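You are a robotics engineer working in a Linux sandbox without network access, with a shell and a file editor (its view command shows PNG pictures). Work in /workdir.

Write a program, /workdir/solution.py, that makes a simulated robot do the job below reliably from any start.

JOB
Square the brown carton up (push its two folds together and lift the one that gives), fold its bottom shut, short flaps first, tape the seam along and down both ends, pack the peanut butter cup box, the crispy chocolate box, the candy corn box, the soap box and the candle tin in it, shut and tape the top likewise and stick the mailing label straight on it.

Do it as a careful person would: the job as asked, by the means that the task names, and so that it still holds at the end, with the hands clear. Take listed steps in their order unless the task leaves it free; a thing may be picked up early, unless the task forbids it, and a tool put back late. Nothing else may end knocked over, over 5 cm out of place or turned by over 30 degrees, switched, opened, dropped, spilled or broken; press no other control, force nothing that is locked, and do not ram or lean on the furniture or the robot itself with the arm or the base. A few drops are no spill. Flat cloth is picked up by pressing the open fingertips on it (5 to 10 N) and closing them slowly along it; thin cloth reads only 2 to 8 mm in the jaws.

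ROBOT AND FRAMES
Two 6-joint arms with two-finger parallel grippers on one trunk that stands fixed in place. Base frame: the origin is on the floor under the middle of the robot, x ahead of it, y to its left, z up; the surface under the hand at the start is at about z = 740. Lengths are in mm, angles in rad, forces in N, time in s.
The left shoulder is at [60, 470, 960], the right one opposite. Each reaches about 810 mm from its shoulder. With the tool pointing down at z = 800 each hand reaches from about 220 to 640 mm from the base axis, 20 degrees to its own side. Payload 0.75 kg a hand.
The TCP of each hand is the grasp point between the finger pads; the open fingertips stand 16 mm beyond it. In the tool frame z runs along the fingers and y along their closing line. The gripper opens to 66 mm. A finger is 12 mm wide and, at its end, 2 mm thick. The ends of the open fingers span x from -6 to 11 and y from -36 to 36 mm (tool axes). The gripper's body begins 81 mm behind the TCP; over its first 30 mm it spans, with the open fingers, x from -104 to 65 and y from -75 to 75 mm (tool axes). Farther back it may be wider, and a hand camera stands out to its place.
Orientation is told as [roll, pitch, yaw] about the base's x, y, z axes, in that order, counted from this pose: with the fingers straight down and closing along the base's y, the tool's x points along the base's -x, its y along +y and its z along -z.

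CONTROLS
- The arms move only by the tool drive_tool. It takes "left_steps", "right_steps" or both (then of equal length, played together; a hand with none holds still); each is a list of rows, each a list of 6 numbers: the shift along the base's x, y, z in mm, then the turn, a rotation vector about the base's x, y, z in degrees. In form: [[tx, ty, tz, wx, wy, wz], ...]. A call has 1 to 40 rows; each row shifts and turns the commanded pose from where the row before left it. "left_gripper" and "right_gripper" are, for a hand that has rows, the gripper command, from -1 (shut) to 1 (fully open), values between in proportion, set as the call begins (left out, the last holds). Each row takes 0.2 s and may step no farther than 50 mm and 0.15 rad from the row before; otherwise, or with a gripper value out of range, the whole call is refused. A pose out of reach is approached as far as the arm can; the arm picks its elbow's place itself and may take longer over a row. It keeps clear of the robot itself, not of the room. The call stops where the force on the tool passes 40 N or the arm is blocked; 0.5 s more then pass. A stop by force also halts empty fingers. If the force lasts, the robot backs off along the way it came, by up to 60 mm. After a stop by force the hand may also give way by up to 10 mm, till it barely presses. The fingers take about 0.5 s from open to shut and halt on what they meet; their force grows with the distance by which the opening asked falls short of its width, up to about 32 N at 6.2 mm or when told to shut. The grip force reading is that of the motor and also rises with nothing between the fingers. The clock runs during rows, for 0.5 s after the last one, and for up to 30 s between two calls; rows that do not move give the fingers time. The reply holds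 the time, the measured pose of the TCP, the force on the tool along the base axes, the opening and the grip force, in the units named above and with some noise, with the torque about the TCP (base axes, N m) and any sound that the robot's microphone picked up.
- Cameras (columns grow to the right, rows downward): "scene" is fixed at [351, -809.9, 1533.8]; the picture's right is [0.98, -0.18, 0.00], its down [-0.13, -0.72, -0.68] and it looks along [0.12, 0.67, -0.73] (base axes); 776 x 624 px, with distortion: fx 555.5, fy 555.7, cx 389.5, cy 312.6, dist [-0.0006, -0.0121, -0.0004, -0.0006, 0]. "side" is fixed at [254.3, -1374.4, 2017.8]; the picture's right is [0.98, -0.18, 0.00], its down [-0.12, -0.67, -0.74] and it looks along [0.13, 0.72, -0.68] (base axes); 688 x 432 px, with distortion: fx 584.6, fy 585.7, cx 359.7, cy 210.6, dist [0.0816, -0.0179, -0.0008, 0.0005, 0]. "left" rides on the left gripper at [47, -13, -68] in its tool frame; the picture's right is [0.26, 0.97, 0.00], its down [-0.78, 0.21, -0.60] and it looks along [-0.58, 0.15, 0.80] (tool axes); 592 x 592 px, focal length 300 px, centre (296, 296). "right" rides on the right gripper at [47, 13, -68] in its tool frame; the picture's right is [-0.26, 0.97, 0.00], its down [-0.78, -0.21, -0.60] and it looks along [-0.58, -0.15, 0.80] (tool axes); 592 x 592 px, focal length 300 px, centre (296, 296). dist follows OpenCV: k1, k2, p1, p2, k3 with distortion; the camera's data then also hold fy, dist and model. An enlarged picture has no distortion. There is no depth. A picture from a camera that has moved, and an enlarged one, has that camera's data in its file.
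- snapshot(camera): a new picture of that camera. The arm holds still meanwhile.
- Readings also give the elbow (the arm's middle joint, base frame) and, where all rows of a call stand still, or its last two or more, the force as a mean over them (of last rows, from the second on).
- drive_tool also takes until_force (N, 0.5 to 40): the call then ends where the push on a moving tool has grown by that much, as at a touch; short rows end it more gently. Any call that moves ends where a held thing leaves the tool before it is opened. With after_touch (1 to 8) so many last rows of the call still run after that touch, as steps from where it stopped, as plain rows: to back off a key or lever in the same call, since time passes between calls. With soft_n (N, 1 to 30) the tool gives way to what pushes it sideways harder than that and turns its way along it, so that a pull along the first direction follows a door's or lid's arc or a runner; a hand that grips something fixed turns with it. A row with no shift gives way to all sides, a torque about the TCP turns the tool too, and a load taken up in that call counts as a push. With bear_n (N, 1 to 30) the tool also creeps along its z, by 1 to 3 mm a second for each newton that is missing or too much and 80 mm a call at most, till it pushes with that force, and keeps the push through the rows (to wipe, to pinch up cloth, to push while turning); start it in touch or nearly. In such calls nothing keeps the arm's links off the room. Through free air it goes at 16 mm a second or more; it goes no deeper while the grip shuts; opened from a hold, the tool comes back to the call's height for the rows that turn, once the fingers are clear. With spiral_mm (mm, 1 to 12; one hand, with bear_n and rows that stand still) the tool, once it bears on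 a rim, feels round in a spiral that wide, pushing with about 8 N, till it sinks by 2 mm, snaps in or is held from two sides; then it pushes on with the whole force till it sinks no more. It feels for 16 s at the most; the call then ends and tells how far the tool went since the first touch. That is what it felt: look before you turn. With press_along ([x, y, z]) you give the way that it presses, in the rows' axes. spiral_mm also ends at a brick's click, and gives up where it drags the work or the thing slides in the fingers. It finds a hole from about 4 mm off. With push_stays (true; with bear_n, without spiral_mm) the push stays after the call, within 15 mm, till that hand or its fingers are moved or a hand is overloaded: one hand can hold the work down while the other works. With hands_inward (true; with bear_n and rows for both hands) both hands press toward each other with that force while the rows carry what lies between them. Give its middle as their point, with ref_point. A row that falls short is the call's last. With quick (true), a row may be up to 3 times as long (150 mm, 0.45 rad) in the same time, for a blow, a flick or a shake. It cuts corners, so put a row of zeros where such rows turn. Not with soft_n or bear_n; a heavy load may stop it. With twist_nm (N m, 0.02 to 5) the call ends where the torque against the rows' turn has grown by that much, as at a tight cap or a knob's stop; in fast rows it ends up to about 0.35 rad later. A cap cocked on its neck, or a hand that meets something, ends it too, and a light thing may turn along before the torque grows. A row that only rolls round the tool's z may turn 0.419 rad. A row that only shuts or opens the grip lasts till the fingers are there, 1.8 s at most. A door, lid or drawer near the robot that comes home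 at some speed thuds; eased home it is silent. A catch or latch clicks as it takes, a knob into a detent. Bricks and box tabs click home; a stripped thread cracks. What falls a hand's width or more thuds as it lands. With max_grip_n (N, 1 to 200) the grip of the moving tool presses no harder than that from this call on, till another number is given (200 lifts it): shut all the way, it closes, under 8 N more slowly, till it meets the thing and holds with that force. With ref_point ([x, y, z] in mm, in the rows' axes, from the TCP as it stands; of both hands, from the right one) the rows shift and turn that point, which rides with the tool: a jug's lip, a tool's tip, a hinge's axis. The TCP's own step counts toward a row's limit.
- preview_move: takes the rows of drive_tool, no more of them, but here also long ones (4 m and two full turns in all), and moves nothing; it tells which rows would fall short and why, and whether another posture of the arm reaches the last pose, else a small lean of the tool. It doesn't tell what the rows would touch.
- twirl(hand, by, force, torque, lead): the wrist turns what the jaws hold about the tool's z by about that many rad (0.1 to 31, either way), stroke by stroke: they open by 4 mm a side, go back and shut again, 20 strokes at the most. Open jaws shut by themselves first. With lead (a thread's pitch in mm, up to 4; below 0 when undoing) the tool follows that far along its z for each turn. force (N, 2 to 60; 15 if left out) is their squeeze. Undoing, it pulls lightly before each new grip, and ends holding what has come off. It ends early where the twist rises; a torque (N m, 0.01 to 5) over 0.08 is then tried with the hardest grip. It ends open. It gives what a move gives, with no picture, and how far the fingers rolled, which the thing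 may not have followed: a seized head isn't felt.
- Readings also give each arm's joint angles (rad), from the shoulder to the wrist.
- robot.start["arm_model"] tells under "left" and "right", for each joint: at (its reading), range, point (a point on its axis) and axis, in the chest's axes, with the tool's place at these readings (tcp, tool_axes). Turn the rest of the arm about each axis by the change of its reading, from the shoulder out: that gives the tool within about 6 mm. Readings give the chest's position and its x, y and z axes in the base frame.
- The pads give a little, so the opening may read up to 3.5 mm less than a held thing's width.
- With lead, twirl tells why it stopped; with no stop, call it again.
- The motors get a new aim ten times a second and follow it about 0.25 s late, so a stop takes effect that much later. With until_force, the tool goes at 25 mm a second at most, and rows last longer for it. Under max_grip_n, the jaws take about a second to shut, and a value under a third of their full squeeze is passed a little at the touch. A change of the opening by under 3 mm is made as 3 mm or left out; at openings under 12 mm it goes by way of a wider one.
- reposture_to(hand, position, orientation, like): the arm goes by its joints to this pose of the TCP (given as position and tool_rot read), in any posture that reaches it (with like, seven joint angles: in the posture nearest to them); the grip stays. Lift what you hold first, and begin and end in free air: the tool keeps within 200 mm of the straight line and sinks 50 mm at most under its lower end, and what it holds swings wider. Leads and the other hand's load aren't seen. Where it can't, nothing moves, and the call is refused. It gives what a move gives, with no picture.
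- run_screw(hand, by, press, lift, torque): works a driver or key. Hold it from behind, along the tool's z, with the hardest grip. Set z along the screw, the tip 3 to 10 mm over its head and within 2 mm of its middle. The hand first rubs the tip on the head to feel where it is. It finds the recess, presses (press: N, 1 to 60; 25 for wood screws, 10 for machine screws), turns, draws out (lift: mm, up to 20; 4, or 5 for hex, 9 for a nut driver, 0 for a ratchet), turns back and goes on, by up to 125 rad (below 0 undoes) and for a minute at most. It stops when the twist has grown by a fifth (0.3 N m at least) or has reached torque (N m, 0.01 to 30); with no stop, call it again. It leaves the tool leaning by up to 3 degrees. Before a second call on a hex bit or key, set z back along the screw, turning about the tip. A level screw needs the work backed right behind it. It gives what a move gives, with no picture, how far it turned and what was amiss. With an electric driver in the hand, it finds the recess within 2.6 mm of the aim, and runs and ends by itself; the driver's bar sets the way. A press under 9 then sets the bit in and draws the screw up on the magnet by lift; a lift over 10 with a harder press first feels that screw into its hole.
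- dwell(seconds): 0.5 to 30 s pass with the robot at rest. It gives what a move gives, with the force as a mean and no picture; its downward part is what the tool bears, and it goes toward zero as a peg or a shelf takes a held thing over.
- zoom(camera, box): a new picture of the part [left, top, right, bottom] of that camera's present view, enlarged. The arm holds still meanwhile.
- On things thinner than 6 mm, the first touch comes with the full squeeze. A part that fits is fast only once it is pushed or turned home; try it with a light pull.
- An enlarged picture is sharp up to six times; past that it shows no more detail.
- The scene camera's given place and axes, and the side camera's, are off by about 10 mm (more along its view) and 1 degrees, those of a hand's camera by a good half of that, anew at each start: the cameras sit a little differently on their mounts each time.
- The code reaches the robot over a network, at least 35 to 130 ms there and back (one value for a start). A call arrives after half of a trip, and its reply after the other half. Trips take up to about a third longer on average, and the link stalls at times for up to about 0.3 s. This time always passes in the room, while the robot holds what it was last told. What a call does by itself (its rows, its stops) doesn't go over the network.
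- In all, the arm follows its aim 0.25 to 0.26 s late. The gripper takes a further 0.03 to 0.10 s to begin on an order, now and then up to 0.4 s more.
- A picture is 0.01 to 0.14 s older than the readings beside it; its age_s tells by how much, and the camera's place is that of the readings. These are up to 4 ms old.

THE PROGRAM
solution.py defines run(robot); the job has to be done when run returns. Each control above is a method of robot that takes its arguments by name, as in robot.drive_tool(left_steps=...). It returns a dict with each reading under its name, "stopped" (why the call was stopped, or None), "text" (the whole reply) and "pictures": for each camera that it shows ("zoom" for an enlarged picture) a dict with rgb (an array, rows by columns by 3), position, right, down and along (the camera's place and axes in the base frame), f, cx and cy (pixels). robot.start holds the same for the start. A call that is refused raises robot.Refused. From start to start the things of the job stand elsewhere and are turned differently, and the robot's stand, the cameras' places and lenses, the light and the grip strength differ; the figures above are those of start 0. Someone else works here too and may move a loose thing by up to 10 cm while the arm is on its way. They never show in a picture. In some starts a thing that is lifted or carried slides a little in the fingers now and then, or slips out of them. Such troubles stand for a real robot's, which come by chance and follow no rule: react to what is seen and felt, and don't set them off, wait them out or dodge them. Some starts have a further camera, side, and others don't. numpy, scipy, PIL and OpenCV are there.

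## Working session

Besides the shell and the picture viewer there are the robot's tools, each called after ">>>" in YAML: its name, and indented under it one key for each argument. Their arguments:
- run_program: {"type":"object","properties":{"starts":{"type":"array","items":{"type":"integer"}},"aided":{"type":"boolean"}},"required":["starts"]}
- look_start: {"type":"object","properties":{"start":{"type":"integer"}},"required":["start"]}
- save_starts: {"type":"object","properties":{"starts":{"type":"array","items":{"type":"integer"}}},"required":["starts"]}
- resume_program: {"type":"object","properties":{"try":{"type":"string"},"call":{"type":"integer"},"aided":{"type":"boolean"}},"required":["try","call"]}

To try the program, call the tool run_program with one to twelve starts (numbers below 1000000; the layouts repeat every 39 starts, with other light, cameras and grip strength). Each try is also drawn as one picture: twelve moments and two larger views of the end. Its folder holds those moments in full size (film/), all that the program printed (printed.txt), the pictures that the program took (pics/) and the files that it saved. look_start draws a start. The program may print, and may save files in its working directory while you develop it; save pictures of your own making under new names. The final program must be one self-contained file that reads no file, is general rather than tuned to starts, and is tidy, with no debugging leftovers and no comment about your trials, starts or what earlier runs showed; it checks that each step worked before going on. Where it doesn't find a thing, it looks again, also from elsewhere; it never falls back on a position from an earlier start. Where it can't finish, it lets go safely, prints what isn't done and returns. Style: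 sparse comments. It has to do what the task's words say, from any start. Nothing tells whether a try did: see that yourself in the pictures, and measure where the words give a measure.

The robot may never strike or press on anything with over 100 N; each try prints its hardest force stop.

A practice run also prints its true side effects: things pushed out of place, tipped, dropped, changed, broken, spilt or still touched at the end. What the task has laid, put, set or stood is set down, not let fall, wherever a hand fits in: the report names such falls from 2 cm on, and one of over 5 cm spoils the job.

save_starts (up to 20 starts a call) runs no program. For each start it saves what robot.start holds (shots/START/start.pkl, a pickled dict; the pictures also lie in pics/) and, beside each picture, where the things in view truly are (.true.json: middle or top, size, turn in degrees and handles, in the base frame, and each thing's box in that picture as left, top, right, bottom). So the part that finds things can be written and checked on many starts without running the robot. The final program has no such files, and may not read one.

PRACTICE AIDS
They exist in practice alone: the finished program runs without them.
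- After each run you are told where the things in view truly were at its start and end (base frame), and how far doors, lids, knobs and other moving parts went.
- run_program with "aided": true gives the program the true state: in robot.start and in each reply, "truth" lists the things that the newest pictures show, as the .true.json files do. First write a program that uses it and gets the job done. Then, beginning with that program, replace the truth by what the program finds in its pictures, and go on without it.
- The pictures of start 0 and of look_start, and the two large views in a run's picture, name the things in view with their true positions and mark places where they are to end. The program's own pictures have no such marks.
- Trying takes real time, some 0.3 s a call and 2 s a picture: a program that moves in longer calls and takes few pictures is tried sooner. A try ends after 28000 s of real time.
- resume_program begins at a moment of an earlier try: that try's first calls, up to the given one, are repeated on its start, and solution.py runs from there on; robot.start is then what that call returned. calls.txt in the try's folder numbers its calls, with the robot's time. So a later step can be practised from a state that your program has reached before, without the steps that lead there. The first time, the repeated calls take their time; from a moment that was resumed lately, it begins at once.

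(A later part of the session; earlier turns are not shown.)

>>> run_program:
  starts: [141,142,144,147,148,149,150,154,155,145,146,135]
  aided: true

```text
start 141: the program ran to its end; ended at 1023 s after 492 calls; force stops 0; side effects: none; picture: runs/113_start141/film.png
truly, at the start (base frame, mm): brown carton middle [439.0, 75.0, 742.0], turned -90.0 degrees; peanut butter cup box middle [592.0, 317.0, 760.0], turned -72.0 degrees; brown carton inside top [394.0, 75.0, 828.0], turned -90.0 degrees; crispy chocolate box middle [504.0, 288.0, 759.0], turned -70.0 degrees; candy corn box middle [550.0, 445.0, 761.0], turned -75.0 degrees; soap box middle [463.0, 412.0, 761.0], turned -72.0 degrees; candle tin middle [471.0, 512.0, 764.0], turned -162.0 degrees; mailing label middle [464.0, -469.0, 821.0], turned -90.0 degrees; brown carton back bottom flap middle [345.0, -95.0, 752.0], turned to 0.0 degrees (shut 90.0, open 0.0); brown carton front bottom flap middle [345.0, 75.0, 742.0], turned to 0.0 degrees (shut 90.0, open 0.0); brown carton back wall middle [439.0, -95.0, 752.0], turned to 178.0 degrees (shut 90.0, open 0.0); brown carton left bottom flap middle [349.0, 110.0, 749.0], turned to 0.0 degrees (shut 90.0, open 0.0); brown carton right bottom flap middle [349.0, -130.0, 745.0], turned to -0.0 degrees (shut 90.0, open 0.0); brown carton left wall middle [439.0, 110.0, 749.0], turned to 2.0 degrees (shut 90.0, open 0.0); brown carton right wall middle [439.0, -130.0, 745.0], turned to 2.0 degrees (shut 90.0, open 0.0); brown carton back top flap middle [533.0, -95.0, 752.0], turned to 0.0 degrees (shut 90.0, open 0.0)
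truly, at the end (base frame, mm): brown carton middle [435.0, 59.0, 792.0], turned -30.0 degrees; peanut butter cup box middle [351.0, -34.0, 761.0], turned -28.0 degrees; brown carton inside top [392.0, -16.0, 748.0], turned -30.0 degrees; crispy chocolate box middle [379.0, 34.0, 760.0], turned -31.0 degrees; candy corn box middle [375.0, 36.0, 788.0], turned -29.0 degrees; soap box middle [322.0, -17.0, 792.0], turned -30.0 degrees; candle tin middle [384.0, -50.0, 791.0], turned 161.0 degrees; mailing label middle [380.0, -55.0, 845.0], turned 59.0 degrees; brown carton back top flap middle [375.0, -57.0, 843.0], turned to 90.2 degrees (shut 90.0, open 0.0); brown carton left top flap middle [327.0, 24.0, 839.0], turned to 89.9 degrees (shut 90.0, open 0.0); brown carton front top flap middle [414.0, 22.0, 843.0], turned to 90.2 degrees (shut 90.0, open 0.0); brown carton back wall middle [353.0, -94.0, 792.0], turned to 92.2 degrees (shut 90.0, open 0.0); brown carton right top flap middle [462.0, -58.0, 836.0], turned to 93.6 degrees (shut 90.0, open 0.0); brown carton left wall middle [289.0, 44.0, 792.0], turned to 87.8 degrees (shut 90.0, open 0.0); brown carton right wall middle [500.0, -79.0, 792.0], turned to 87.8 degrees (shut 90.0, open 0.0); brown carton left bottom flap middle [327.0, 24.0, 745.0], turned to 89.7 degrees (shut 90.0, open 0.0)
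truly, parts that move: brown carton back bottom flap turns from 90 (shut) to 0 (open) degrees: 0 at the start, 0 to 90.5 on the way, 90 at the end; brown carton front bottom flap turns from 90 (shut) to 0 (open) degrees: 0 at the start, 0 to 90.5 on the way, 90 at the end; brown carton back wall turns from 90 (shut) to 0 (open) degrees: 178 at the start, 45 to 178 on the way, 92.2 at the end; brown carton left bottom flap turns from 90 (shut) to 0 (open) degrees: 0 at the start, -0.8 to 155.3 on the way, 89.7 at the end; brown carton right bottom flap turns from 90 (shut) to 0 (open) degrees: -0 at the start, -0.8 to 156.7 on the way, 90.9 at the end; brown carton left wall turns from 90 (shut) to 0 (open) degrees: 2 at the start, 2 to 135 on the way, 87.8 at the end; brown carton right wall turns from 90 (shut) to 0 (open) degrees: 2 at the start, 2 to 135 on the way, 87.8 at the end; brown carton back top flap turns from 90 (shut) to 0 (open) degrees: 0 at the start, 0 to 90.4 on the way, 90.2 at the end
The label is 0.1 degrees off straight.

start 142: the program ran to its end; ended at 1052 s after 515 calls; force stops 0; side effects: none; picture: runs/113_start142/film.png
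truly, at the start (base frame, mm): brown carton middle [391.0, 37.0, 742.0], turned -76.0 degrees; peanut butter cup box middle [445.0, 409.0, 760.0], turned 145.0 degrees; brown carton inside top [347.0, 27.0, 829.0], turned -76.0 degrees; crispy chocolate box middle [499.0, 485.0, 759.0], turned 147.0 degrees; candy corn box middle [556.0, 331.0, 761.0], turned 142.0 degrees; soap box middle [605.0, 410.0, 761.0], turned 145.0 degrees; candle tin middle [660.0, 326.0, 764.0], turned 55.0 degrees; mailing label middle [444.0, -474.0, 821.0], turned -93.0 degrees; brown carton back bottom flap middle [339.0, -150.0, 752.0], turned to -0.1 degrees (shut 90.0, open 0.0); brown carton back wall middle [430.0, -128.0, 752.0], turned to 178.0 degrees (shut 90.0, open 0.0); brown carton front bottom flap middle [299.0, 15.0, 742.0], turned to 0.0 degrees (shut 90.0, open 0.0); treat board middle [549.0, 391.0, 743.0], turned 55.0 degrees; brown carton left bottom flap middle [295.0, 50.0, 749.0], turned to 0.0 degrees (shut 90.0, open 0.0); brown carton left wall middle [382.0, 71.0, 749.0], turned to 2.0 degrees (shut 90.0, open 0.0); brown carton right bottom flap middle [351.0, -183.0, 745.0], turned to 0.4 degrees (shut 90.0, open 0.0); brown carton right wall middle [438.0, -162.0, 745.0], turned to 2.0 degrees (shut 90.0, open 0.0)
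truly, at the end (base frame, mm): brown carton middle [437.0, 58.0, 792.0], turned -31.0 degrees; peanut butter cup box middle [353.0, -34.0, 761.0], turned 151.0 degrees; brown carton inside top [393.0, -17.0, 748.0], turned -31.0 degrees; crispy chocolate box middle [382.0, 36.0, 760.0], turned 151.0 degrees; candy corn box middle [383.0, 36.0, 788.0], turned 150.0 degrees; soap box middle [323.0, -16.0, 792.0], turned 150.0 degrees; candle tin middle [387.0, -49.0, 791.0], turned 14.0 degrees; mailing label middle [379.0, -54.0, 845.0], turned 59.0 degrees; brown carton back top flap middle [376.0, -58.0, 843.0], turned to 90.2 degrees (shut 90.0, open 0.0); brown carton left top flap middle [329.0, 23.0, 839.0], turned to 89.9 degrees (shut 90.0, open 0.0); brown carton front top flap middle [415.0, 20.0, 843.0], turned to 90.2 degrees (shut 90.0, open 0.0); brown carton back wall middle [354.0, -95.0, 792.0], turned to 92.2 degrees (shut 90.0, open 0.0); brown carton right top flap middle [463.0, -60.0, 837.0], turned to 93.1 degrees (shut 90.0, open 0.0); brown carton left wall middle [291.0, 43.0, 792.0], turned to 87.8 degrees (shut 90.0, open 0.0); brown carton right wall middle [501.0, -81.0, 792.0], turned to 87.8 degrees (shut 90.0, open 0.0); brown carton left bottom flap middle [329.0, 23.0, 745.0], turned to 89.7 degrees (shut 90.0, open 0.0)
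truly, parts that move: brown carton back bottom flap turns from 90 (shut) to 0 (open) degrees: -0.1 at the start, -0.4 to 90.5 on the way, 90 at the end; brown carton back wall turns from 90 (shut) to 0 (open) degrees: 178 at the start, 45 to 178 on the way, 92.2 at the end; brown carton front bottom flap turns from 90 (shut) to 0 (open) degrees: 0 at the start, 0 to 90.5 on the way, 90 at the end; brown carton left bottom flap turns from 90 (shut) to 0 (open) degrees: 0 at the start, -0.7 to 154.5 on the way, 89.7 at the end; brown carton left wall turns from 90 (shut) to 0 (open) degrees: 2 at the start, 2 to 135 on the way, 87.8 at the end; brown carton right bottom flap turns from 90 (shut) to 0 (open) degrees: 0.4 at the start, -0.8 to 155.1 on the way, 90.2 at the end; brown carton right wall turns from 90 (shut) to 0 (open) degrees: 2 at the start, 2 to 135 on the way, 87.8 at the end; brown carton left top flap turns from 90 (shut) to 0 (open) degrees: 0 at the start, -1.3 to 101.9 on the way, 89.9 at the end
The label is 0.7 degrees off straight.

start 144: the program ran to its end; ended at 1120 s after 548 calls; force stops 0; side effects: none; picture: runs/113_start144/film.png
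truly, at the start (base frame, mm): brown carton middle [467.0, 90.0, 742.0], turned -116.0 degrees; peanut butter cup box middle [475.0, 352.0, 760.0], turned -172.0 degrees; brown carton inside top [427.0, 110.0, 828.0], turned -116.0 degrees; crispy chocolate box middle [462.0, 445.0, 759.0], turned -170.0 degrees; candy corn box middle [608.0, 371.0, 761.0], turned -175.0 degrees; soap box middle [591.0, 462.0, 761.0], turned -172.0 degrees; candle tin middle [688.0, 437.0, 764.0], turned 98.0 degrees; mailing label middle [479.0, -468.0, 821.0], turned -82.0 degrees; brown carton back wall middle [392.0, -62.0, 752.0], turned to 178.0 degrees (shut 90.0, open 0.0); brown carton back bottom flap middle [308.0, -21.0, 752.0], turned to 0.0 degrees (shut 90.0, open 0.0); brown carton right wall middle [377.0, -94.0, 745.0], turned to 2.0 degrees (shut 90.0, open 0.0); brown carton back top flap middle [477.0, -104.0, 752.0], turned to 0.0 degrees (shut 90.0, open 0.0); brown carton right top flap middle [458.0, -133.0, 745.0], turned to -0.0 degrees (shut 90.0, open 0.0); brown carton left bottom flap middle [401.0, 161.0, 749.0], turned to 0.0 degrees (shut 90.0, open 0.0); treat board middle [563.0, 410.0, 743.0], turned 98.0 degrees; brown carton front bottom flap middle [382.0, 131.0, 742.0], turned to 0.0 degrees (shut 90.0, open 0.0)
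truly, at the end (base frame, mm): brown carton middle [438.0, 58.0, 792.0], turned -31.0 degrees; peanut butter cup box middle [352.0, -36.0, 761.0], turned 152.0 degrees; brown carton inside top [394.0, -17.0, 748.0], turned -31.0 degrees; crispy chocolate box middle [380.0, 36.0, 760.0], turned 150.0 degrees; candy corn box middle [381.0, 35.0, 788.0], turned 151.0 degrees; soap box middle [325.0, -19.0, 792.0], turned 152.0 degrees; candle tin middle [388.0, -50.0, 791.0], turned 45.0 degrees; mailing label middle [381.0, -58.0, 845.0], turned 59.0 degrees; brown carton back top flap middle [377.0, -58.0, 843.0], turned to 90.2 degrees (shut 90.0, open 0.0); brown carton left top flap middle [329.0, 23.0, 839.0], turned to 89.9 degrees (shut 90.0, open 0.0); brown carton front top flap middle [416.0, 20.0, 843.0], turned to 90.2 degrees (shut 90.0, open 0.0); brown carton back wall middle [355.0, -95.0, 792.0], turned to 92.2 degrees (shut 90.0, open 0.0); brown carton right top flap middle [463.0, -60.0, 837.0], turned to 92.7 degrees (shut 90.0, open 0.0); brown carton left wall middle [292.0, 43.0, 792.0], turned to 87.8 degrees (shut 90.0, open 0.0); brown carton right wall middle [501.0, -81.0, 792.0], turned to 87.8 degrees (shut 90.0, open 0.0); brown carton left bottom flap middle [329.0, 23.0, 745.0], turned to 89.7 degrees (shut 90.0, open 0.0)
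truly, parts that move: brown carton back wall turns from 90 (shut) to 0 (open) degrees: 178 at the start, 45 to 178 on the way, 92.2 at the end; brown carton back bottom flap turns from 90 (shut) to 0 (open) degrees: 0 at the start, 0 to 90.4 on the way, 90 at the end; brown carton right wall turns from 90 (shut) to 0 (open) degrees: 2 at the start, 2 to 135 on the way, 87.8 at the end; brown carton back top flap turns from 90 (shut) to 0 (open) degrees: 0 at the start, 0 to 90.3 on the way, 90.2 at the end; brown carton right top flap turns from 90 (shut) to 0 (open) degrees: -0 at the start, -0 to 152.7 on the way, 92.7 at the end; brown carton left bottom flap turns from 90 (shut) to 0 (open) degrees: 0 at the start, -0.1 to 154.8 on the way, 89.7 at the end; brown carton front bottom flap turns from 90 (shut) to 0 (open) degrees: 0 at the start, 0 to 90.4 on the way, 90 at the end; brown carton left wall turns from 90 (shut) to 0 (open) degrees: 2 at the start, 2 to 135 on the way, 87.8 at the end
The label is 0.3 degrees off straight.

start 147: the program ran to its end; ended at 1034 s after 483 calls; force stops 0; side effects: none; picture: runs/113_start147/film.png
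truly, at the start (base frame, mm): brown carton middle [439.0, 75.0, 742.0], turned -90.0 degrees; peanut butter cup box middle [393.0, 330.0, 760.0], turned -157.0 degrees; brown carton inside top [394.0, 75.0, 828.0], turned -90.0 degrees; crispy chocolate box middle [357.0, 415.0, 759.0], turned -155.0 degrees; candy corn box middle [517.0, 382.0, 761.0], turned -160.0 degrees; soap box middle [476.0, 466.0, 761.0], turned -157.0 degrees; candle tin middle [577.0, 467.0, 764.0], turned 113.0 degrees; mailing label middle [464.0, -469.0, 821.0], turned -90.0 degrees; brown carton front bottom flap middle [345.0, 75.0, 742.0], turned to 0.0 degrees (shut 90.0, open 0.0); brown carton left bottom flap middle [349.0, 110.0, 749.0], turned to 0.0 degrees (shut 90.0, open 0.0); brown carton left wall middle [439.0, 110.0, 749.0], turned to 2.0 degrees (shut 90.0, open 0.0); brown carton back bottom flap middle [345.0, -95.0, 752.0], turned to 0.0 degrees (shut 90.0, open 0.0); brown carton back wall middle [439.0, -95.0, 752.0], turned to 178.0 degrees (shut 90.0, open 0.0); brown carton right bottom flap middle [349.0, -130.0, 745.0], turned to -0.0 degrees (shut 90.0, open 0.0); brown carton right wall middle [439.0, -130.0, 745.0], turned to 2.0 degrees (shut 90.0, open 0.0); brown carton left top flap middle [529.0, 110.0, 749.0], turned to 0.0 degrees (shut 90.0, open 0.0)
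truly, at the end (base frame, mm): brown carton middle [436.0, 55.0, 792.0], turned -31.0 degrees; peanut butter cup box middle [349.0, -38.0, 761.0], turned 151.0 degrees; brown carton inside top [391.0, -19.0, 748.0], turned -31.0 degrees; crispy chocolate box middle [381.0, 27.0, 760.0], turned 149.0 degrees; candy corn box middle [377.0, 32.0, 788.0], turned 150.0 degrees; soap box middle [323.0, -16.0, 792.0], turned 149.0 degrees; candle tin middle [383.0, -54.0, 791.0], turned 82.0 degrees; mailing label middle [373.0, -57.0, 845.0], turned 59.0 degrees; brown carton back top flap middle [373.0, -59.0, 843.0], turned to 90.2 degrees (shut 90.0, open 0.0); brown carton left top flap middle [327.0, 22.0, 839.0], turned to 89.9 degrees (shut 90.0, open 0.0); brown carton front top flap middle [413.0, 18.0, 843.0], turned to 90.2 degrees (shut 90.0, open 0.0); brown carton back wall middle [351.0, -96.0, 792.0], turned to 92.2 degrees (shut 90.0, open 0.0); brown carton right top flap middle [460.0, -63.0, 836.0], turned to 94.3 degrees (shut 90.0, open 0.0); brown carton left wall middle [289.0, 43.0, 792.0], turned to 87.8 degrees (shut 90.0, open 0.0); brown carton right wall middle [497.0, -84.0, 792.0], turned to 87.8 degrees (shut 90.0, open 0.0); brown carton left bottom flap middle [327.0, 22.0, 745.0], turned to 89.7 degrees (shut 90.0, open 0.0)
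truly, parts that move: brown carton front bottom flap turns from 90 (shut) to 0 (open) degrees: 0 at the start, 0 to 90.4 on the way, 90 at the end; brown carton left bottom flap turns from 90 (shut) to 0 (open) degrees: 0 at the start, -0.9 to 154.6 on the way, 89.7 at the end; brown carton left wall turns from 90 (shut) to 0 (open) degrees: 2 at the start, 2 to 135 on the way, 87.8 at the end; brown carton back bottom flap turns from 90 (shut) to 0 (open) degrees: 0 at the start, 0 to 90.5 on the way, 90 at the end; brown carton back wall turns from 90 (shut) to 0 (open) degrees: 178 at the start, 45 to 178 on the way, 92.2 at the end; brown carton right bottom flap turns from 90 (shut) to 0 (open) degrees: -0 at the start, -0 to 156.3 on the way, 90.5 at the end; brown carton right wall turns from 90 (shut) to 0 (open) degrees: 2 at the start, 2 to 135 on the way, 87.8 at the end; brown carton left top flap turns from 90 (shut) to 0 (open) degrees: 0 at the start, -1 to 101.9 on the way, 89.9 at the end
The label is 0.1 degrees off straight.

start 148: the program ran to its end; ended at 1083 s after 550 calls; force stops 0; side effects: none; picture: runs/113_start148/film.png
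truly, at the start (base frame, mm): brown carton middle [441.0, 113.0, 742.0], turned -96.0 degrees; peanut butter cup box middle [463.0, 361.0, 760.0], turned 174.0 degrees; brown carton inside top [397.0, 118.0, 828.0], turned -96.0 degrees; crispy chocolate box middle [474.0, 454.0, 759.0], turned 176.0 degrees; candy corn box middle [598.0, 346.0, 761.0], turned 171.0 degrees; soap box middle [603.0, 439.0, 761.0], turned 174.0 degrees; candle tin middle [691.0, 391.0, 764.0], turned 84.0 degrees; mailing label middle [458.0, -446.0, 821.0], turned -88.0 degrees; brown carton back bottom flap middle [331.0, -46.0, 752.0], turned to 0.0 degrees (shut 90.0, open 0.0); brown carton back wall middle [425.0, -56.0, 752.0], turned to 178.0 degrees (shut 90.0, open 0.0); brown carton front bottom flap middle [348.0, 123.0, 742.0], turned to 0.0 degrees (shut 90.0, open 0.0); brown carton left bottom flap middle [355.0, 157.0, 749.0], turned to 0.0 degrees (shut 90.0, open 0.0); brown carton left wall middle [445.0, 148.0, 749.0], turned to 2.0 degrees (shut 90.0, open 0.0); brown carton back top flap middle [518.0, -65.0, 752.0], turned to 0.0 degrees (shut 90.0, open 0.0); treat board middle [563.0, 395.0, 743.0], turned 84.0 degrees; brown carton front top flap middle [535.0, 104.0, 742.0], turned to 0.0 degrees (shut 90.0, open 0.0)
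truly, at the end (base frame, mm): brown carton middle [436.0, 56.0, 792.0], turned -31.0 degrees; peanut butter cup box middle [351.0, -38.0, 761.0], turned 151.0 degrees; brown carton inside top [392.0, -18.0, 748.0], turned -31.0 degrees; crispy chocolate box middle [379.0, 34.0, 760.0], turned 150.0 degrees; candy corn box middle [381.0, 31.0, 788.0], turned 149.0 degrees; soap box middle [324.0, -15.0, 792.0], turned 149.0 degrees; candle tin middle [383.0, -51.0, 791.0], turned 35.0 degrees; mailing label middle [377.0, -54.0, 845.0], turned 59.0 degrees; brown carton back top flap middle [375.0, -59.0, 843.0], turned to 90.2 degrees (shut 90.0, open 0.0); brown carton left top flap middle [328.0, 22.0, 839.0], turned to 89.9 degrees (shut 90.0, open 0.0); brown carton front top flap middle [414.0, 19.0, 843.0], turned to 90.2 degrees (shut 90.0, open 0.0); brown carton back wall middle [352.0, -96.0, 792.0], turned to 92.2 degrees (shut 90.0, open 0.0); brown carton right top flap middle [461.0, -62.0, 838.0], turned to 91.3 degrees (shut 90.0, open 0.0); brown carton left wall middle [290.0, 42.0, 792.0], turned to 87.8 degrees (shut 90.0, open 0.0); brown carton right wall middle [499.0, -83.0, 792.0], turned to 87.8 degrees (shut 90.0, open 0.0); brown carton left bottom flap middle [328.0, 22.0, 745.0], turned to 89.7 degrees (shut 90.0, open 0.0)
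truly, parts that move: brown carton back bottom flap turns from 90 (shut) to 0 (open) degrees: 0 at the start, 0 to 90.5 on the way, 90 at the end; brown carton back wall turns from 90 (shut) to 0 (open) degrees: 178 at the start, 45 to 178 on the way, 92.2 at the end; brown carton front bottom flap turns from 90 (shut) to 0 (open) degrees: 0 at the start, 0 to 90.6 on the way, 90 at the end; brown carton left bottom flap turns from 90 (shut) to 0 (open) degrees: 0 at the start, -0.3 to 157.1 on the way, 89.7 at the end; brown carton left wall turns from 90 (shut) to 0 (open) degrees: 2 at the start, 2 to 135 on the way, 87.8 at the end; brown carton back top flap turns from 90 (shut) to 0 (open) degrees: 0 at the start, -0.4 to 90.3 on the way, 90.2 at the end; brown carton front top flap turns from 90 (shut) to 0 (open) degrees: 0 at the start, -0.3 to 90.3 on the way, 90.2 at the end; brown carton left top flap turns from 90 (shut) to 0 (open) degrees: 0 at the start, -0.3 to 102.2 on the way, 89.9 at the end
Trying to pack the crispy chocolate box: stopped in row 5 (left hand): the held thing left the tool; the commanded pose is now the measured one
The label is 0.0 degrees off straight.

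start 149: the program ran to its end; ended at 1052 s after 512 calls; force stops 0; side effects: none; picture: runs/113_start149/film.png
truly, at the start (base frame, mm): brown carton middle [451.0, 26.0, 742.0], turned -101.0 degrees; peanut butter cup box middle [361.0, 431.0, 760.0], turned 132.0 degrees; brown carton inside top [407.0, 35.0, 828.0], turned -101.0 degrees; crispy chocolate box middle [429.0, 493.0, 759.0], turned 134.0 degrees; candy corn box middle [452.0, 331.0, 761.0], turned 129.0 degrees; soap box middle [517.0, 398.0, 761.0], turned 132.0 degrees; candle tin middle [552.0, 303.0, 764.0], turned 42.0 degrees; mailing label middle [424.0, -491.0, 821.0], turned -92.0 degrees; brown carton back bottom flap middle [326.0, -122.0, 752.0], turned to 0.0 degrees (shut 90.0, open 0.0); treat board middle [458.0, 391.0, 743.0], turned 42.0 degrees; brown carton right bottom flap middle [323.0, -157.0, 745.0], turned to -0.0 degrees (shut 90.0, open 0.0); brown carton front bottom flap middle [359.0, 45.0, 742.0], turned to 0.0 degrees (shut 90.0, open 0.0); brown carton left bottom flap middle [370.0, 78.0, 749.0], turned to 0.0 degrees (shut 90.0, open 0.0); brown carton back wall middle [418.0, -140.0, 752.0], turned to 178.0 degrees (shut 90.0, open 0.0); brown carton right wall middle [411.0, -175.0, 745.0], turned to 2.0 degrees (shut 90.0, open 0.0); brown carton left wall middle [458.0, 61.0, 749.0], turned to 2.0 degrees (shut 90.0, open 0.0)
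truly, at the end (base frame, mm): brown carton middle [422.0, 66.0, 792.0], turned -29.0 degrees; peanut butter cup box middle [338.0, -29.0, 761.0], turned 153.0 degrees; brown carton inside top [380.0, -10.0, 748.0], turned -29.0 degrees; crispy chocolate box middle [362.0, 44.0, 760.0], turned 154.0 degrees; candy corn box middle [364.0, 44.0, 788.0], turned 153.0 degrees; soap box middle [314.0, -7.0, 792.0], turned 150.0 degrees; candle tin middle [374.0, -43.0, 791.0], turned 32.0 degrees; mailing label middle [367.0, -50.0, 845.0], turned 61.0 degrees; brown carton left top flap middle [315.0, 28.0, 839.0], turned to 89.9 degrees (shut 90.0, open 0.0); brown carton back top flap middle [364.0, -51.0, 843.0], turned to 90.2 degrees (shut 90.0, open 0.0); brown carton front top flap middle [401.0, 28.0, 843.0], turned to 90.2 degrees (shut 90.0, open 0.0); brown carton back wall middle [343.0, -89.0, 792.0], turned to 92.2 degrees (shut 90.0, open 0.0); brown carton right top flap middle [451.0, -51.0, 836.0], turned to 94.5 degrees (shut 90.0, open 0.0); brown carton left wall middle [276.0, 47.0, 792.0], turned to 87.8 degrees (shut 90.0, open 0.0); brown carton right wall middle [489.0, -71.0, 792.0], turned to 87.8 degrees (shut 90.0, open 0.0); brown carton left bottom flap middle [315.0, 28.0, 745.0], turned to 89.7 degrees (shut 90.0, open 0.0)
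truly, parts that move: brown carton back bottom flap turns from 90 (shut) to 0 (open) degrees: 0 at the start, 0 to 90.5 on the way, 90 at the end; brown carton right bottom flap turns from 90 (shut) to 0 (open) degrees: -0 at the start, -0 to 156.5 on the way, 90.7 at the end; brown carton front bottom flap turns from 90 (shut) to 0 (open) degrees: 0 at the start, 0 to 90.5 on the way, 90 at the end; brown carton left bottom flap turns from 90 (shut) to 0 (open) degrees: 0 at the start, -0.6 to 156 on the way, 89.7 at the end; brown carton back wall turns from 90 (shut) to 0 (open) degrees: 178 at the start, 45 to 178 on the way, 92.2 at the end; brown carton right wall turns from 90 (shut) to 0 (open) degrees: 2 at the start, 2 to 135 on the way, 87.8 at the end; brown carton left wall turns from 90 (shut) to 0 (open) degrees: 2 at the start, 2 to 135 on the way, 87.8 at the end; brown carton back top flap turns from 90 (shut) to 0 (open) degrees: 0 at the start, 0 to 90.3 on the way, 90.2 at the end
The label is 0.3 degrees off straight.

start 150: the program ran to its end; ended at 1055 s after 503 calls; force stops 0; side effects: none; picture: runs/113_start150/film.png
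truly, at the start (base frame, mm): brown carton middle [432.0, 67.0, 742.0], turned -112.0 degrees; peanut butter cup box middle [551.0, 516.0, 760.0], turned 16.0 degrees; brown carton inside top [390.0, 84.0, 828.0], turned -112.0 degrees; crispy chocolate box middle [577.0, 427.0, 759.0], turned 18.0 degrees; candy corn box middle [421.0, 479.0, 761.0], turned 13.0 degrees; soap box middle [451.0, 391.0, 761.0], turned 16.0 degrees; candle tin middle [352.0, 402.0, 764.0], turned -74.0 degrees; mailing label middle [400.0, -462.0, 821.0], turned -101.0 degrees; brown carton back bottom flap middle [280.0, -55.0, 752.0], turned to 0.0 degrees (shut 90.0, open 0.0); brown carton back wall middle [367.0, -90.0, 752.0], turned to 178.0 degrees (shut 90.0, open 0.0); brown carton front bottom flap middle [345.0, 103.0, 742.0], turned to 0.0 degrees (shut 90.0, open 0.0); brown carton back top flap middle [454.0, -126.0, 752.0], turned to 0.0 degrees (shut 90.0, open 0.0); brown carton left bottom flap middle [362.0, 134.0, 749.0], turned to 0.0 degrees (shut 90.0, open 0.0); brown carton left wall middle [445.0, 99.0, 749.0], turned to 2.0 degrees (shut 90.0, open 0.0); brown carton front top flap middle [518.0, 31.0, 742.0], turned to 0.0 degrees (shut 90.0, open 0.0); brown carton left top flap middle [528.0, 65.0, 749.0], turned to 0.0 degrees (shut 90.0, open 0.0)
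truly, at the end (base frame, mm): brown carton middle [420.0, 60.0, 792.0], turned -30.0 degrees; peanut butter cup box middle [335.0, -34.0, 761.0], turned -29.0 degrees; brown carton inside top [376.0, -14.0, 748.0], turned -30.0 degrees; crispy chocolate box middle [361.0, 39.0, 760.0], turned -29.0 degrees; candy corn box middle [363.0, 38.0, 788.0], turned -30.0 degrees; soap box middle [308.0, -12.0, 792.0], turned -28.0 degrees; candle tin middle [368.0, -47.0, 791.0], turned -93.0 degrees; mailing label middle [365.0, -53.0, 845.0], turned 59.0 degrees; brown carton back top flap middle [360.0, -55.0, 843.0], turned to 90.2 degrees (shut 90.0, open 0.0); brown carton left top flap middle [312.0, 25.0, 839.0], turned to 89.9 degrees (shut 90.0, open 0.0); brown carton front top flap middle [398.0, 23.0, 843.0], turned to 90.2 degrees (shut 90.0, open 0.0); brown carton back wall middle [338.0, -93.0, 792.0], turned to 92.2 degrees (shut 90.0, open 0.0); brown carton right top flap middle [446.0, -57.0, 836.0], turned to 93.7 degrees (shut 90.0, open 0.0); brown carton left wall middle [274.0, 45.0, 792.0], turned to 87.8 degrees (shut 90.0, open 0.0); brown carton right wall middle [484.0, -78.0, 792.0], turned to 87.8 degrees (shut 90.0, open 0.0); brown carton left bottom flap middle [312.0, 25.0, 745.0], turned to 89.7 degrees (shut 90.0, open 0.0)
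truly, parts that move: brown carton back bottom flap turns from 90 (shut) to 0 (open) degrees: 0 at the start, 0 to 90.5 on the way, 90 at the end; brown carton back wall turns from 90 (shut) to 0 (open) degrees: 178 at the start, 45 to 178 on the way, 92.2 at the end; brown carton front bottom flap turns from 90 (shut) to 0 (open) degrees: 0 at the start, 0 to 90.5 on the way, 90 at the end; brown carton back top flap turns from 90 (shut) to 0 (open) degrees: 0 at the start, -1.6 to 90.3 on the way, 90.2 at the end; brown carton left bottom flap turns from 90 (shut) to 0 (open) degrees: 0 at the start, -0.6 to 156.9 on the way, 89.7 at the end; brown carton left wall turns from 90 (shut) to 0 (open) degrees: 2 at the start, 2 to 135 on the way, 87.8 at the end; brown carton front top flap turns from 90 (shut) to 0 (open) degrees: 0 at the start, -0.2 to 90.3 on the way, 90.2 at the end; brown carton left top flap turns from 90 (shut) to 0 (open) degrees: 0 at the start, -0.4 to 102.9 on the way, 89.9 at the end
Trying to pack the soap box: stopped in row 5 (left hand): the held thing left the tool; the commanded pose is now the measured one
The label is 0.3 degrees off straight.

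start 154: the program ran to its end; ended at 1125 s after 528 calls; force stops 0; side effects: none; picture: runs/113_start154/film.png
truly, at the start (base frame, mm): brown carton middle [389.0, 125.0, 742.0], turned -90.0 degrees; peanut butter cup box middle [607.0, 482.0, 760.0], turned -5.0 degrees; brown carton inside top [344.0, 125.0, 828.0], turned -90.0 degrees; crispy chocolate box middle [600.0, 389.0, 759.0], turned -3.0 degrees; candy corn box middle [473.0, 493.0, 761.0], turned -8.0 degrees; soap box middle [470.0, 400.0, 761.0], turned -5.0 degrees; candle tin middle [381.0, 446.0, 764.0], turned -95.0 degrees; mailing label middle [414.0, -419.0, 821.0], turned -90.0 degrees; brown carton back bottom flap middle [295.0, -45.0, 752.0], turned to 0.0 degrees (shut 90.0, open 0.0); brown carton front bottom flap middle [295.0, 125.0, 742.0], turned to 0.0 degrees (shut 90.0, open 0.0); brown carton left bottom flap middle [299.0, 160.0, 749.0], turned to 0.0 degrees (shut 90.0, open 0.0); brown carton back wall middle [389.0, -45.0, 752.0], turned to 178.0 degrees (shut 90.0, open 0.0); brown carton left wall middle [389.0, 160.0, 749.0], turned to 2.0 degrees (shut 90.0, open 0.0); brown carton back top flap middle [483.0, -45.0, 752.0], turned to 0.0 degrees (shut 90.0, open 0.0); brown carton front top flap middle [483.0, 125.0, 742.0], turned to 0.0 degrees (shut 90.0, open 0.0); brown carton left top flap middle [479.0, 160.0, 749.0], turned to 0.0 degrees (shut 90.0, open 0.0)
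truly, at the end (base frame, mm): brown carton middle [425.0, 63.0, 792.0], turned -30.0 degrees; peanut butter cup box middle [342.0, -31.0, 761.0], turned -27.0 degrees; brown carton inside top [382.0, -12.0, 748.0], turned -30.0 degrees; crispy chocolate box middle [373.0, 35.0, 760.0], turned -29.0 degrees; candy corn box middle [367.0, 39.0, 788.0], turned -28.0 degrees; soap box middle [317.0, -10.0, 791.0], turned -30.0 degrees; candle tin middle [375.0, -46.0, 791.0], turned -120.0 degrees; mailing label middle [366.0, -51.0, 845.0], turned 60.0 degrees; brown carton back top flap middle [365.0, -53.0, 843.0], turned to 90.2 degrees (shut 90.0, open 0.0); brown carton left top flap middle [317.0, 27.0, 839.0], turned to 89.9 degrees (shut 90.0, open 0.0); brown carton front top flap middle [404.0, 25.0, 843.0], turned to 90.1 degrees (shut 90.0, open 0.0); brown carton back wall middle [343.0, -91.0, 792.0], turned to 92.2 degrees (shut 90.0, open 0.0); brown carton right top flap middle [452.0, -55.0, 837.0], turned to 93.3 degrees (shut 90.0, open 0.0); brown carton left wall middle [279.0, 47.0, 792.0], turned to 87.8 degrees (shut 90.0, open 0.0); black tape gun middle [410.0, -282.0, 775.0], turned 0.0 degrees; brown carton right wall middle [490.0, -75.0, 792.0], turned to 87.8 degrees (shut 90.0, open 0.0)
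truly, parts that move: brown carton back bottom flap turns from 90 (shut) to 0 (open) degrees: 0 at the start, 0 to 90.5 on the way, 90 at the end; brown carton front bottom flap turns from 90 (shut) to 0 (open) degrees: 0 at the start, 0 to 90.5 on the way, 90 at the end; brown carton left bottom flap turns from 90 (shut) to 0 (open) degrees: 0 at the start, -0.4 to 154.9 on the way, 89.7 at the end; brown carton back wall turns from 90 (shut) to 0 (open) degrees: 178 at the start, 45 to 178 on the way, 92.2 at the end; brown carton left wall turns from 90 (shut) to 0 (open) degrees: 2 at the start, 2 to 135 on the way, 87.8 at the end; brown carton back top flap turns from 90 (shut) to 0 (open) degrees: 0 at the start, -0.6 to 90.3 on the way, 90.2 at the end; brown carton front top flap turns from 90 (shut) to 0 (open) degrees: 0 at the start, 0 to 90.3 on the way, 90.1 at the end; brown carton left top flap turns from 90 (shut) to 0 (open) degrees: 0 at the start, -0.1 to 103 on the way, 89.9 at the end
Trying to square the carton up: a finger has slipped over its fold
Trying to pack the crispy chocolate box: stopped in row 5 (left hand): the held thing left the tool; the commanded pose is now the measured one
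The label is 0.3 degrees off straight.

start 155: the program ran to its end; ended at 1052 s after 510 calls; force stops 0; side effects: none; picture: runs/113_start155/film.png
truly, at the start (base frame, mm): brown carton middle [391.0, 34.0, 742.0], turned -75.0 degrees; peanut butter cup box middle [645.0, 377.0, 760.0], turned -16.0 degrees; brown carton inside top [348.0, 22.0, 829.0], turned -75.0 degrees; crispy chocolate box middle [619.0, 288.0, 759.0], turned -14.0 degrees; candy corn box middle [515.0, 414.0, 761.0], turned -19.0 degrees; soap box middle [494.0, 323.0, 761.0], turned -16.0 degrees; candle tin middle [415.0, 385.0, 764.0], turned -106.0 degrees; mailing label middle [471.0, -473.0, 821.0], turned -84.0 degrees; brown carton front bottom flap middle [301.0, 9.0, 742.0], turned to 0.0 degrees (shut 90.0, open 0.0); brown carton left bottom flap middle [295.0, 44.0, 749.0], turned to 0.0 degrees (shut 90.0, open 0.0); brown carton back bottom flap middle [346.0, -155.0, 752.0], turned to 0.0 degrees (shut 90.0, open 0.0); brown carton left wall middle [382.0, 68.0, 749.0], turned to 2.0 degrees (shut 90.0, open 0.0); brown carton back wall middle [436.0, -130.0, 752.0], turned to 178.0 degrees (shut 90.0, open 0.0); brown carton front top flap middle [481.0, 59.0, 742.0], turned to 0.0 degrees (shut 90.0, open 0.0); brown carton left top flap middle [468.0, 92.0, 749.0], turned to 0.0 degrees (shut 90.0, open 0.0); brown carton back top flap middle [527.0, -105.0, 752.0], turned to 0.0 degrees (shut 90.0, open 0.0)
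truly, at the end (base frame, mm): brown carton middle [436.0, 57.0, 792.0], turned -31.0 degrees; peanut butter cup box middle [343.0, -35.0, 761.0], turned -30.0 degrees; crispy chocolate box middle [375.0, 35.0, 760.0], turned -30.0 degrees; candy corn box middle [380.0, 32.0, 788.0], turned -30.0 degrees; soap box middle [318.0, -11.0, 790.0], turned -30.0 degrees; candle tin middle [375.0, -47.0, 793.0], turned -123.0 degrees; mailing label middle [374.0, -54.0, 845.0], turned 59.0 degrees; brown carton left top flap middle [327.0, 23.0, 839.0], turned to 89.9 degrees (shut 90.0, open 0.0); brown carton back top flap middle [374.0, -58.0, 843.0], turned to 90.2 degrees (shut 90.0, open 0.0); brown carton front top flap middle [414.0, 20.0, 843.0], turned to 90.1 degrees (shut 90.0, open 0.0); brown carton back wall middle [351.0, -95.0, 792.0], turned to 92.2 degrees (shut 90.0, open 0.0); brown carton right top flap middle [460.0, -61.0, 836.0], turned to 94.4 degrees (shut 90.0, open 0.0); brown carton left wall middle [289.0, 44.0, 792.0], turned to 87.8 degrees (shut 90.0, open 0.0); brown carton right wall middle [498.0, -82.0, 792.0], turned to 87.8 degrees (shut 90.0, open 0.0); brown carton left bottom flap middle [327.0, 23.0, 745.0], turned to 89.7 degrees (shut 90.0, open 0.0); brown carton back bottom flap middle [374.0, -58.0, 742.0], turned to 90.0 degrees (shut 90.0, open 0.0)
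truly, parts that move: brown carton front bottom flap turns from 90 (shut) to 0 (open) degrees: 0 at the start, 0 to 90.5 on the way, 90 at the end; brown carton left bottom flap turns from 90 (shut) to 0 (open) degrees: 0 at the start, -1.6 to 156.1 on the way, 89.7 at the end; brown carton back bottom flap turns from 90 (shut) to 0 (open) degrees: 0 at the start, -1.3 to 90.5 on the way, 90 at the end; brown carton left wall turns from 90 (shut) to 0 (open) degrees: 2 at the start, 2 to 135 on the way, 87.8 at the end; brown carton back wall turns from 90 (shut) to 0 (open) degrees: 178 at the start, 45 to 178 on the way, 92.2 at the end; brown carton front top flap turns from 90 (shut) to 0 (open) degrees: 0 at the start, 0 to 90.3 on the way, 90.1 at the end; brown carton left top flap turns from 90 (shut) to 0 (open) degrees: 0 at the start, -1 to 102.7 on the way, 89.9 at the end; brown carton back top flap turns from 90 (shut) to 0 (open) degrees: 0 at the start, -1 to 90.3 on the way, 90.2 at the end
The label is 0.3 degrees off straight.

start 145: the program ran to its end; ended at 1079 s after 524 calls; force stops 0; side effects: none; picture: runs/113_start145/film.png
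truly, at the start (base frame, mm): brown carton middle [382.0, 215.0, 742.0], turned -97.0 degrees; peanut butter cup box middle [345.0, 499.0, 760.0], turned 164.0 degrees; brown carton inside top [338.0, 220.0, 828.0], turned -97.0 degrees; crispy chocolate box middle [370.0, 588.0, 759.0], turned 166.0 degrees; candy corn box middle [475.0, 462.0, 761.0], turned 161.0 degrees; soap box middle [495.0, 553.0, 761.0], turned 164.0 degrees; candle tin middle [575.0, 491.0, 764.0], turned 74.0 degrees; mailing label middle [435.0, -316.0, 821.0], turned -88.0 degrees; brown carton back bottom flap middle [269.0, 57.0, 752.0], turned to 0.0 degrees (shut 90.0, open 0.0); brown carton back wall middle [362.0, 46.0, 752.0], turned to 178.0 degrees (shut 90.0, open 0.0); brown carton back top flap middle [455.0, 35.0, 752.0], turned to 0.0 degrees (shut 90.0, open 0.0); brown carton front bottom flap middle [289.0, 226.0, 742.0], turned to 0.0 degrees (shut 90.0, open 0.0); brown carton left bottom flap middle [297.0, 261.0, 749.0], turned to 0.0 degrees (shut 90.0, open 0.0); brown carton left wall middle [386.0, 250.0, 749.0], turned to 2.0 degrees (shut 90.0, open 0.0); black tape gun middle [422.0, -174.0, 775.0], turned 2.0 degrees; brown carton front top flap middle [475.0, 204.0, 742.0], turned to 0.0 degrees (shut 90.0, open 0.0)
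truly, at the end (base frame, mm): brown carton middle [365.0, 115.0, 792.0], turned -21.0 degrees; peanut butter cup box middle [298.0, 8.0, 761.0], turned 160.0 degrees; crispy chocolate box middle [311.0, 83.0, 760.0], turned 160.0 degrees; candy corn box middle [314.0, 83.0, 788.0], turned 159.0 degrees; soap box middle [266.0, 23.0, 792.0], turned 161.0 degrees; candle tin middle [332.0, 1.0, 791.0], turned 52.0 degrees; mailing label middle [325.0, -3.0, 845.0], turned 69.0 degrees; brown carton back top flap middle [324.0, -8.0, 843.0], turned to 90.2 degrees (shut 90.0, open 0.0); brown carton front top flap middle [350.0, 75.0, 843.0], turned to 90.1 degrees (shut 90.0, open 0.0); brown carton left top flap middle [264.0, 63.0, 839.0], turned to 89.9 degrees (shut 90.0, open 0.0); brown carton back wall middle [308.0, -48.0, 792.0], turned to 92.2 degrees (shut 90.0, open 0.0); brown carton right top flap middle [410.0, 3.0, 839.0], turned to 89.9 degrees (shut 90.0, open 0.0); brown carton left wall middle [223.0, 78.0, 792.0], turned to 87.8 degrees (shut 90.0, open 0.0); black tape gun middle [425.0, -177.0, 775.0], turned 4.0 degrees; brown carton right wall middle [450.0, -11.0, 792.0], turned to 87.8 degrees (shut 90.0, open 0.0); brown carton left bottom flap middle [264.0, 63.0, 745.0], turned to 89.7 degrees (shut 90.0, open 0.0)
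truly, parts that move: brown carton back bottom flap turns from 90 (shut) to 0 (open) degrees: 0 at the start, 0 to 90.4 on the way, 90 at the end; brown carton back wall turns from 90 (shut) to 0 (open) degrees: 178 at the start, 45 to 178 on the way, 92.2 at the end; brown carton back top flap turns from 90 (shut) to 0 (open) degrees: 0 at the start, -1.8 to 90.3 on the way, 90.2 at the end; brown carton front bottom flap turns from 90 (shut) to 0 (open) degrees: 0 at the start, 0 to 90.4 on the way, 90 at the end; brown carton left bottom flap turns from 90 (shut) to 0 (open) degrees: 0 at the start, -3.4 to 154.7 on the way, 89.7 at the end; brown carton left wall turns from 90 (shut) to 0 (open) degrees: 2 at the start, 2 to 135 on the way, 87.8 at the end; brown carton front top flap turns from 90 (shut) to 0 (open) degrees: 0 at the start, 0 to 90.3 on the way, 90.1 at the end; brown carton left top flap turns from 90 (shut) to 0 (open) degrees: 0 at the start, -0.5 to 103.6 on the way, 89.9 at the end
The label is 0.3 degrees off straight.

start 146: the program ran to its end; ended at 1091 s after 518 calls; force stops 0; side effects: none; picture: runs/113_start146/film.png
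truly, at the start (base frame, mm): brown carton middle [439.0, 75.0, 742.0], turned -90.0 degrees; peanut butter cup box middle [608.0, 418.0, 760.0], turned 15.0 degrees; brown carton inside top [394.0, 75.0, 828.0], turned -90.0 degrees; crispy chocolate box middle [632.0, 328.0, 759.0], turned 17.0 degrees; candy corn box middle [477.0, 382.0, 761.0], turned 12.0 degrees; soap box middle [507.0, 293.0, 761.0], turned 15.0 degrees; candle tin middle [407.0, 305.0, 764.0], turned -75.0 degrees; mailing label middle [464.0, -469.0, 821.0], turned -90.0 degrees; brown carton back bottom flap middle [345.0, -95.0, 752.0], turned to 0.0 degrees (shut 90.0, open 0.0); brown carton right bottom flap middle [349.0, -130.0, 745.0], turned to -0.0 degrees (shut 90.0, open 0.0); brown carton back wall middle [439.0, -95.0, 752.0], turned to 178.0 degrees (shut 90.0, open 0.0); brown carton front bottom flap middle [345.0, 75.0, 742.0], turned to 0.0 degrees (shut 90.0, open 0.0); brown carton right wall middle [439.0, -130.0, 745.0], turned to 2.0 degrees (shut 90.0, open 0.0); brown carton left bottom flap middle [349.0, 110.0, 749.0], turned to 0.0 degrees (shut 90.0, open 0.0); treat board middle [528.0, 349.0, 743.0], turned -75.0 degrees; brown carton left wall middle [439.0, 110.0, 749.0], turned to 2.0 degrees (shut 90.0, open 0.0)
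truly, at the end (base frame, mm): brown carton middle [436.0, 62.0, 792.0], turned -30.0 degrees; peanut butter cup box middle [351.0, -38.0, 761.0], turned -28.0 degrees; brown carton inside top [392.0, -13.0, 748.0], turned -30.0 degrees; crispy chocolate box middle [379.0, 36.0, 760.0], turned -30.0 degrees; candy corn box middle [378.0, 41.0, 788.0], turned -28.0 degrees; soap box middle [324.0, -12.0, 792.0], turned -30.0 degrees; candle tin middle [384.0, -45.0, 791.0], turned -77.0 degrees; mailing label middle [376.0, -52.0, 845.0], turned 60.0 degrees; brown carton left top flap middle [328.0, 26.0, 839.0], turned to 89.9 degrees (shut 90.0, open 0.0); brown carton back top flap middle [376.0, -54.0, 843.0], turned to 90.2 degrees (shut 90.0, open 0.0); brown carton front top flap middle [414.0, 25.0, 843.0], turned to 90.1 degrees (shut 90.0, open 0.0); brown carton back wall middle [354.0, -91.0, 792.0], turned to 92.2 degrees (shut 90.0, open 0.0); brown carton right top flap middle [462.0, -56.0, 838.0], turned to 92.2 degrees (shut 90.0, open 0.0); brown carton left wall middle [290.0, 46.0, 792.0], turned to 87.8 degrees (shut 90.0, open 0.0); brown carton right wall middle [500.0, -76.0, 792.0], turned to 87.8 degrees (shut 90.0, open 0.0); brown carton left bottom flap middle [328.0, 26.0, 745.0], turned to 89.7 degrees (shut 90.0, open 0.0)
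truly, parts that move: brown carton back bottom flap turns from 90 (shut) to 0 (open) degrees: 0 at the start, 0 to 90.5 on the way, 90 at the end; brown carton right bottom flap turns from 90 (shut) to 0 (open) degrees: -0 at the start, -0 to 156.2 on the way, 90.7 at the end; brown carton back wall turns from 90 (shut) to 0 (open) degrees: 178 at the start, 45 to 178 on the way, 92.2 at the end; brown carton front bottom flap turns from 90 (shut) to 0 (open) degrees: 0 at the start, 0 to 90.5 on the way, 90 at the end; brown carton right wall turns from 90 (shut) to 0 (open) degrees: 2 at the start, 2 to 135 on the way, 87.8 at the end; brown carton left bottom flap turns from 90 (shut) to 0 (open) degrees: 0 at the start, -0.7 to 155.6 on the way, 89.7 at the end; brown carton left wall turns from 90 (shut) to 0 (open) degrees: 2 at the start, 2 to 135 on the way, 87.8 at the end; brown carton right top flap turns from 90 (shut) to 0 (open) degrees: -0 at the start, -0.3 to 152.3 on the way, 92.2 at the end
The label is 0.1 degrees off straight.

start 135: the program ran to its end; ended at 1101 s after 538 calls; force stops 0; side effects: none; picture: runs/113_start135/film.png
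truly, at the start (base frame, mm): brown carton middle [407.0, 74.0, 742.0], turned -82.0 degrees; peanut butter cup box middle [523.0, 291.0, 760.0], turned 177.0 degrees; brown carton inside top [363.0, 68.0, 828.0], turned -82.0 degrees; crispy chocolate box middle [528.0, 384.0, 759.0], turned 179.0 degrees; candy corn box middle [658.0, 285.0, 761.0], turned 174.0 degrees; soap box middle [657.0, 378.0, 761.0], turned 177.0 degrees; candle tin middle [748.0, 335.0, 764.0], turned 87.0 degrees; mailing label middle [466.0, -458.0, 821.0], turned -84.0 degrees; brown carton front bottom flap middle [314.0, 61.0, 742.0], turned to 0.0 degrees (shut 90.0, open 0.0); brown carton back bottom flap middle [338.0, -108.0, 752.0], turned to 0.0 degrees (shut 90.0, open 0.0); brown carton left bottom flap middle [313.0, 96.0, 749.0], turned to 0.0 degrees (shut 90.0, open 0.0); brown carton back wall middle [431.0, -94.0, 752.0], turned to 178.0 degrees (shut 90.0, open 0.0); brown carton left wall middle [402.0, 109.0, 749.0], turned to 2.0 degrees (shut 90.0, open 0.0); brown carton right bottom flap middle [347.0, -142.0, 745.0], turned to -0.0 degrees (shut 90.0, open 0.0); brown carton right wall middle [436.0, -129.0, 745.0], turned to 2.0 degrees (shut 90.0, open 0.0); brown carton front top flap middle [500.0, 87.0, 742.0], turned to 0.0 degrees (shut 90.0, open 0.0)
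truly, at the end (base frame, mm): brown carton middle [438.0, 54.0, 792.0], turned -31.0 degrees; peanut butter cup box middle [351.0, -41.0, 761.0], turned 151.0 degrees; brown carton inside top [393.0, -20.0, 748.0], turned -31.0 degrees; crispy chocolate box middle [377.0, 30.0, 760.0], turned 150.0 degrees; candy corn box middle [377.0, 31.0, 788.0], turned 152.0 degrees; soap box middle [324.0, -16.0, 792.0], turned 148.0 degrees; candle tin middle [382.0, -52.0, 791.0], turned 44.0 degrees; mailing label middle [379.0, -57.0, 845.0], turned 59.0 degrees; brown carton back top flap middle [376.0, -61.0, 843.0], turned to 90.2 degrees (shut 90.0, open 0.0); brown carton left top flap middle [329.0, 20.0, 839.0], turned to 89.9 degrees (shut 90.0, open 0.0); brown carton front top flap middle [416.0, 17.0, 843.0], turned to 90.2 degrees (shut 90.0, open 0.0); brown carton back wall middle [354.0, -98.0, 792.0], turned to 92.2 degrees (shut 90.0, open 0.0); brown carton right top flap middle [462.0, -64.0, 836.0], turned to 93.9 degrees (shut 90.0, open 0.0); brown carton left wall middle [291.0, 41.0, 792.0], turned to 87.8 degrees (shut 90.0, open 0.0); brown carton right wall middle [500.0, -85.0, 792.0], turned to 87.8 degrees (shut 90.0, open 0.0); brown carton left bottom flap middle [329.0, 20.0, 745.0], turned to 89.7 degrees (shut 90.0, open 0.0)
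truly, parts that move: brown carton front bottom flap turns from 90 (shut) to 0 (open) degrees: 0 at the start, 0 to 90.4 on the way, 90 at the end; brown carton back bottom flap turns from 90 (shut) to 0 (open) degrees: 0 at the start, 0 to 90.5 on the way, 90 at the end; brown carton left bottom flap turns from 90 (shut) to 0 (open) degrees: 0 at the start, -0.6 to 153 on the way, 89.7 at the end; brown carton back wall turns from 90 (shut) to 0 (open) degrees: 178 at the start, 45 to 178 on the way, 92.2 at the end; brown carton left wall turns from 90 (shut) to 0 (open) degrees: 2 at the start, 2 to 135 on the way, 87.8 at the end; brown carton right bottom flap turns from 90 (shut) to 0 (open) degrees: -0 at the start, -0.6 to 155.3 on the way, 90.4 at the end; brown carton right wall turns from 90 (shut) to 0 (open) degrees: 2 at the start, 2 to 135 on the way, 87.8 at the end; brown carton front top flap turns from 90 (shut) to 0 (open) degrees: 0 at the start, -0.2 to 90.3 on the way, 90.2 at the end
The label is 0.3 degrees off straight.
```

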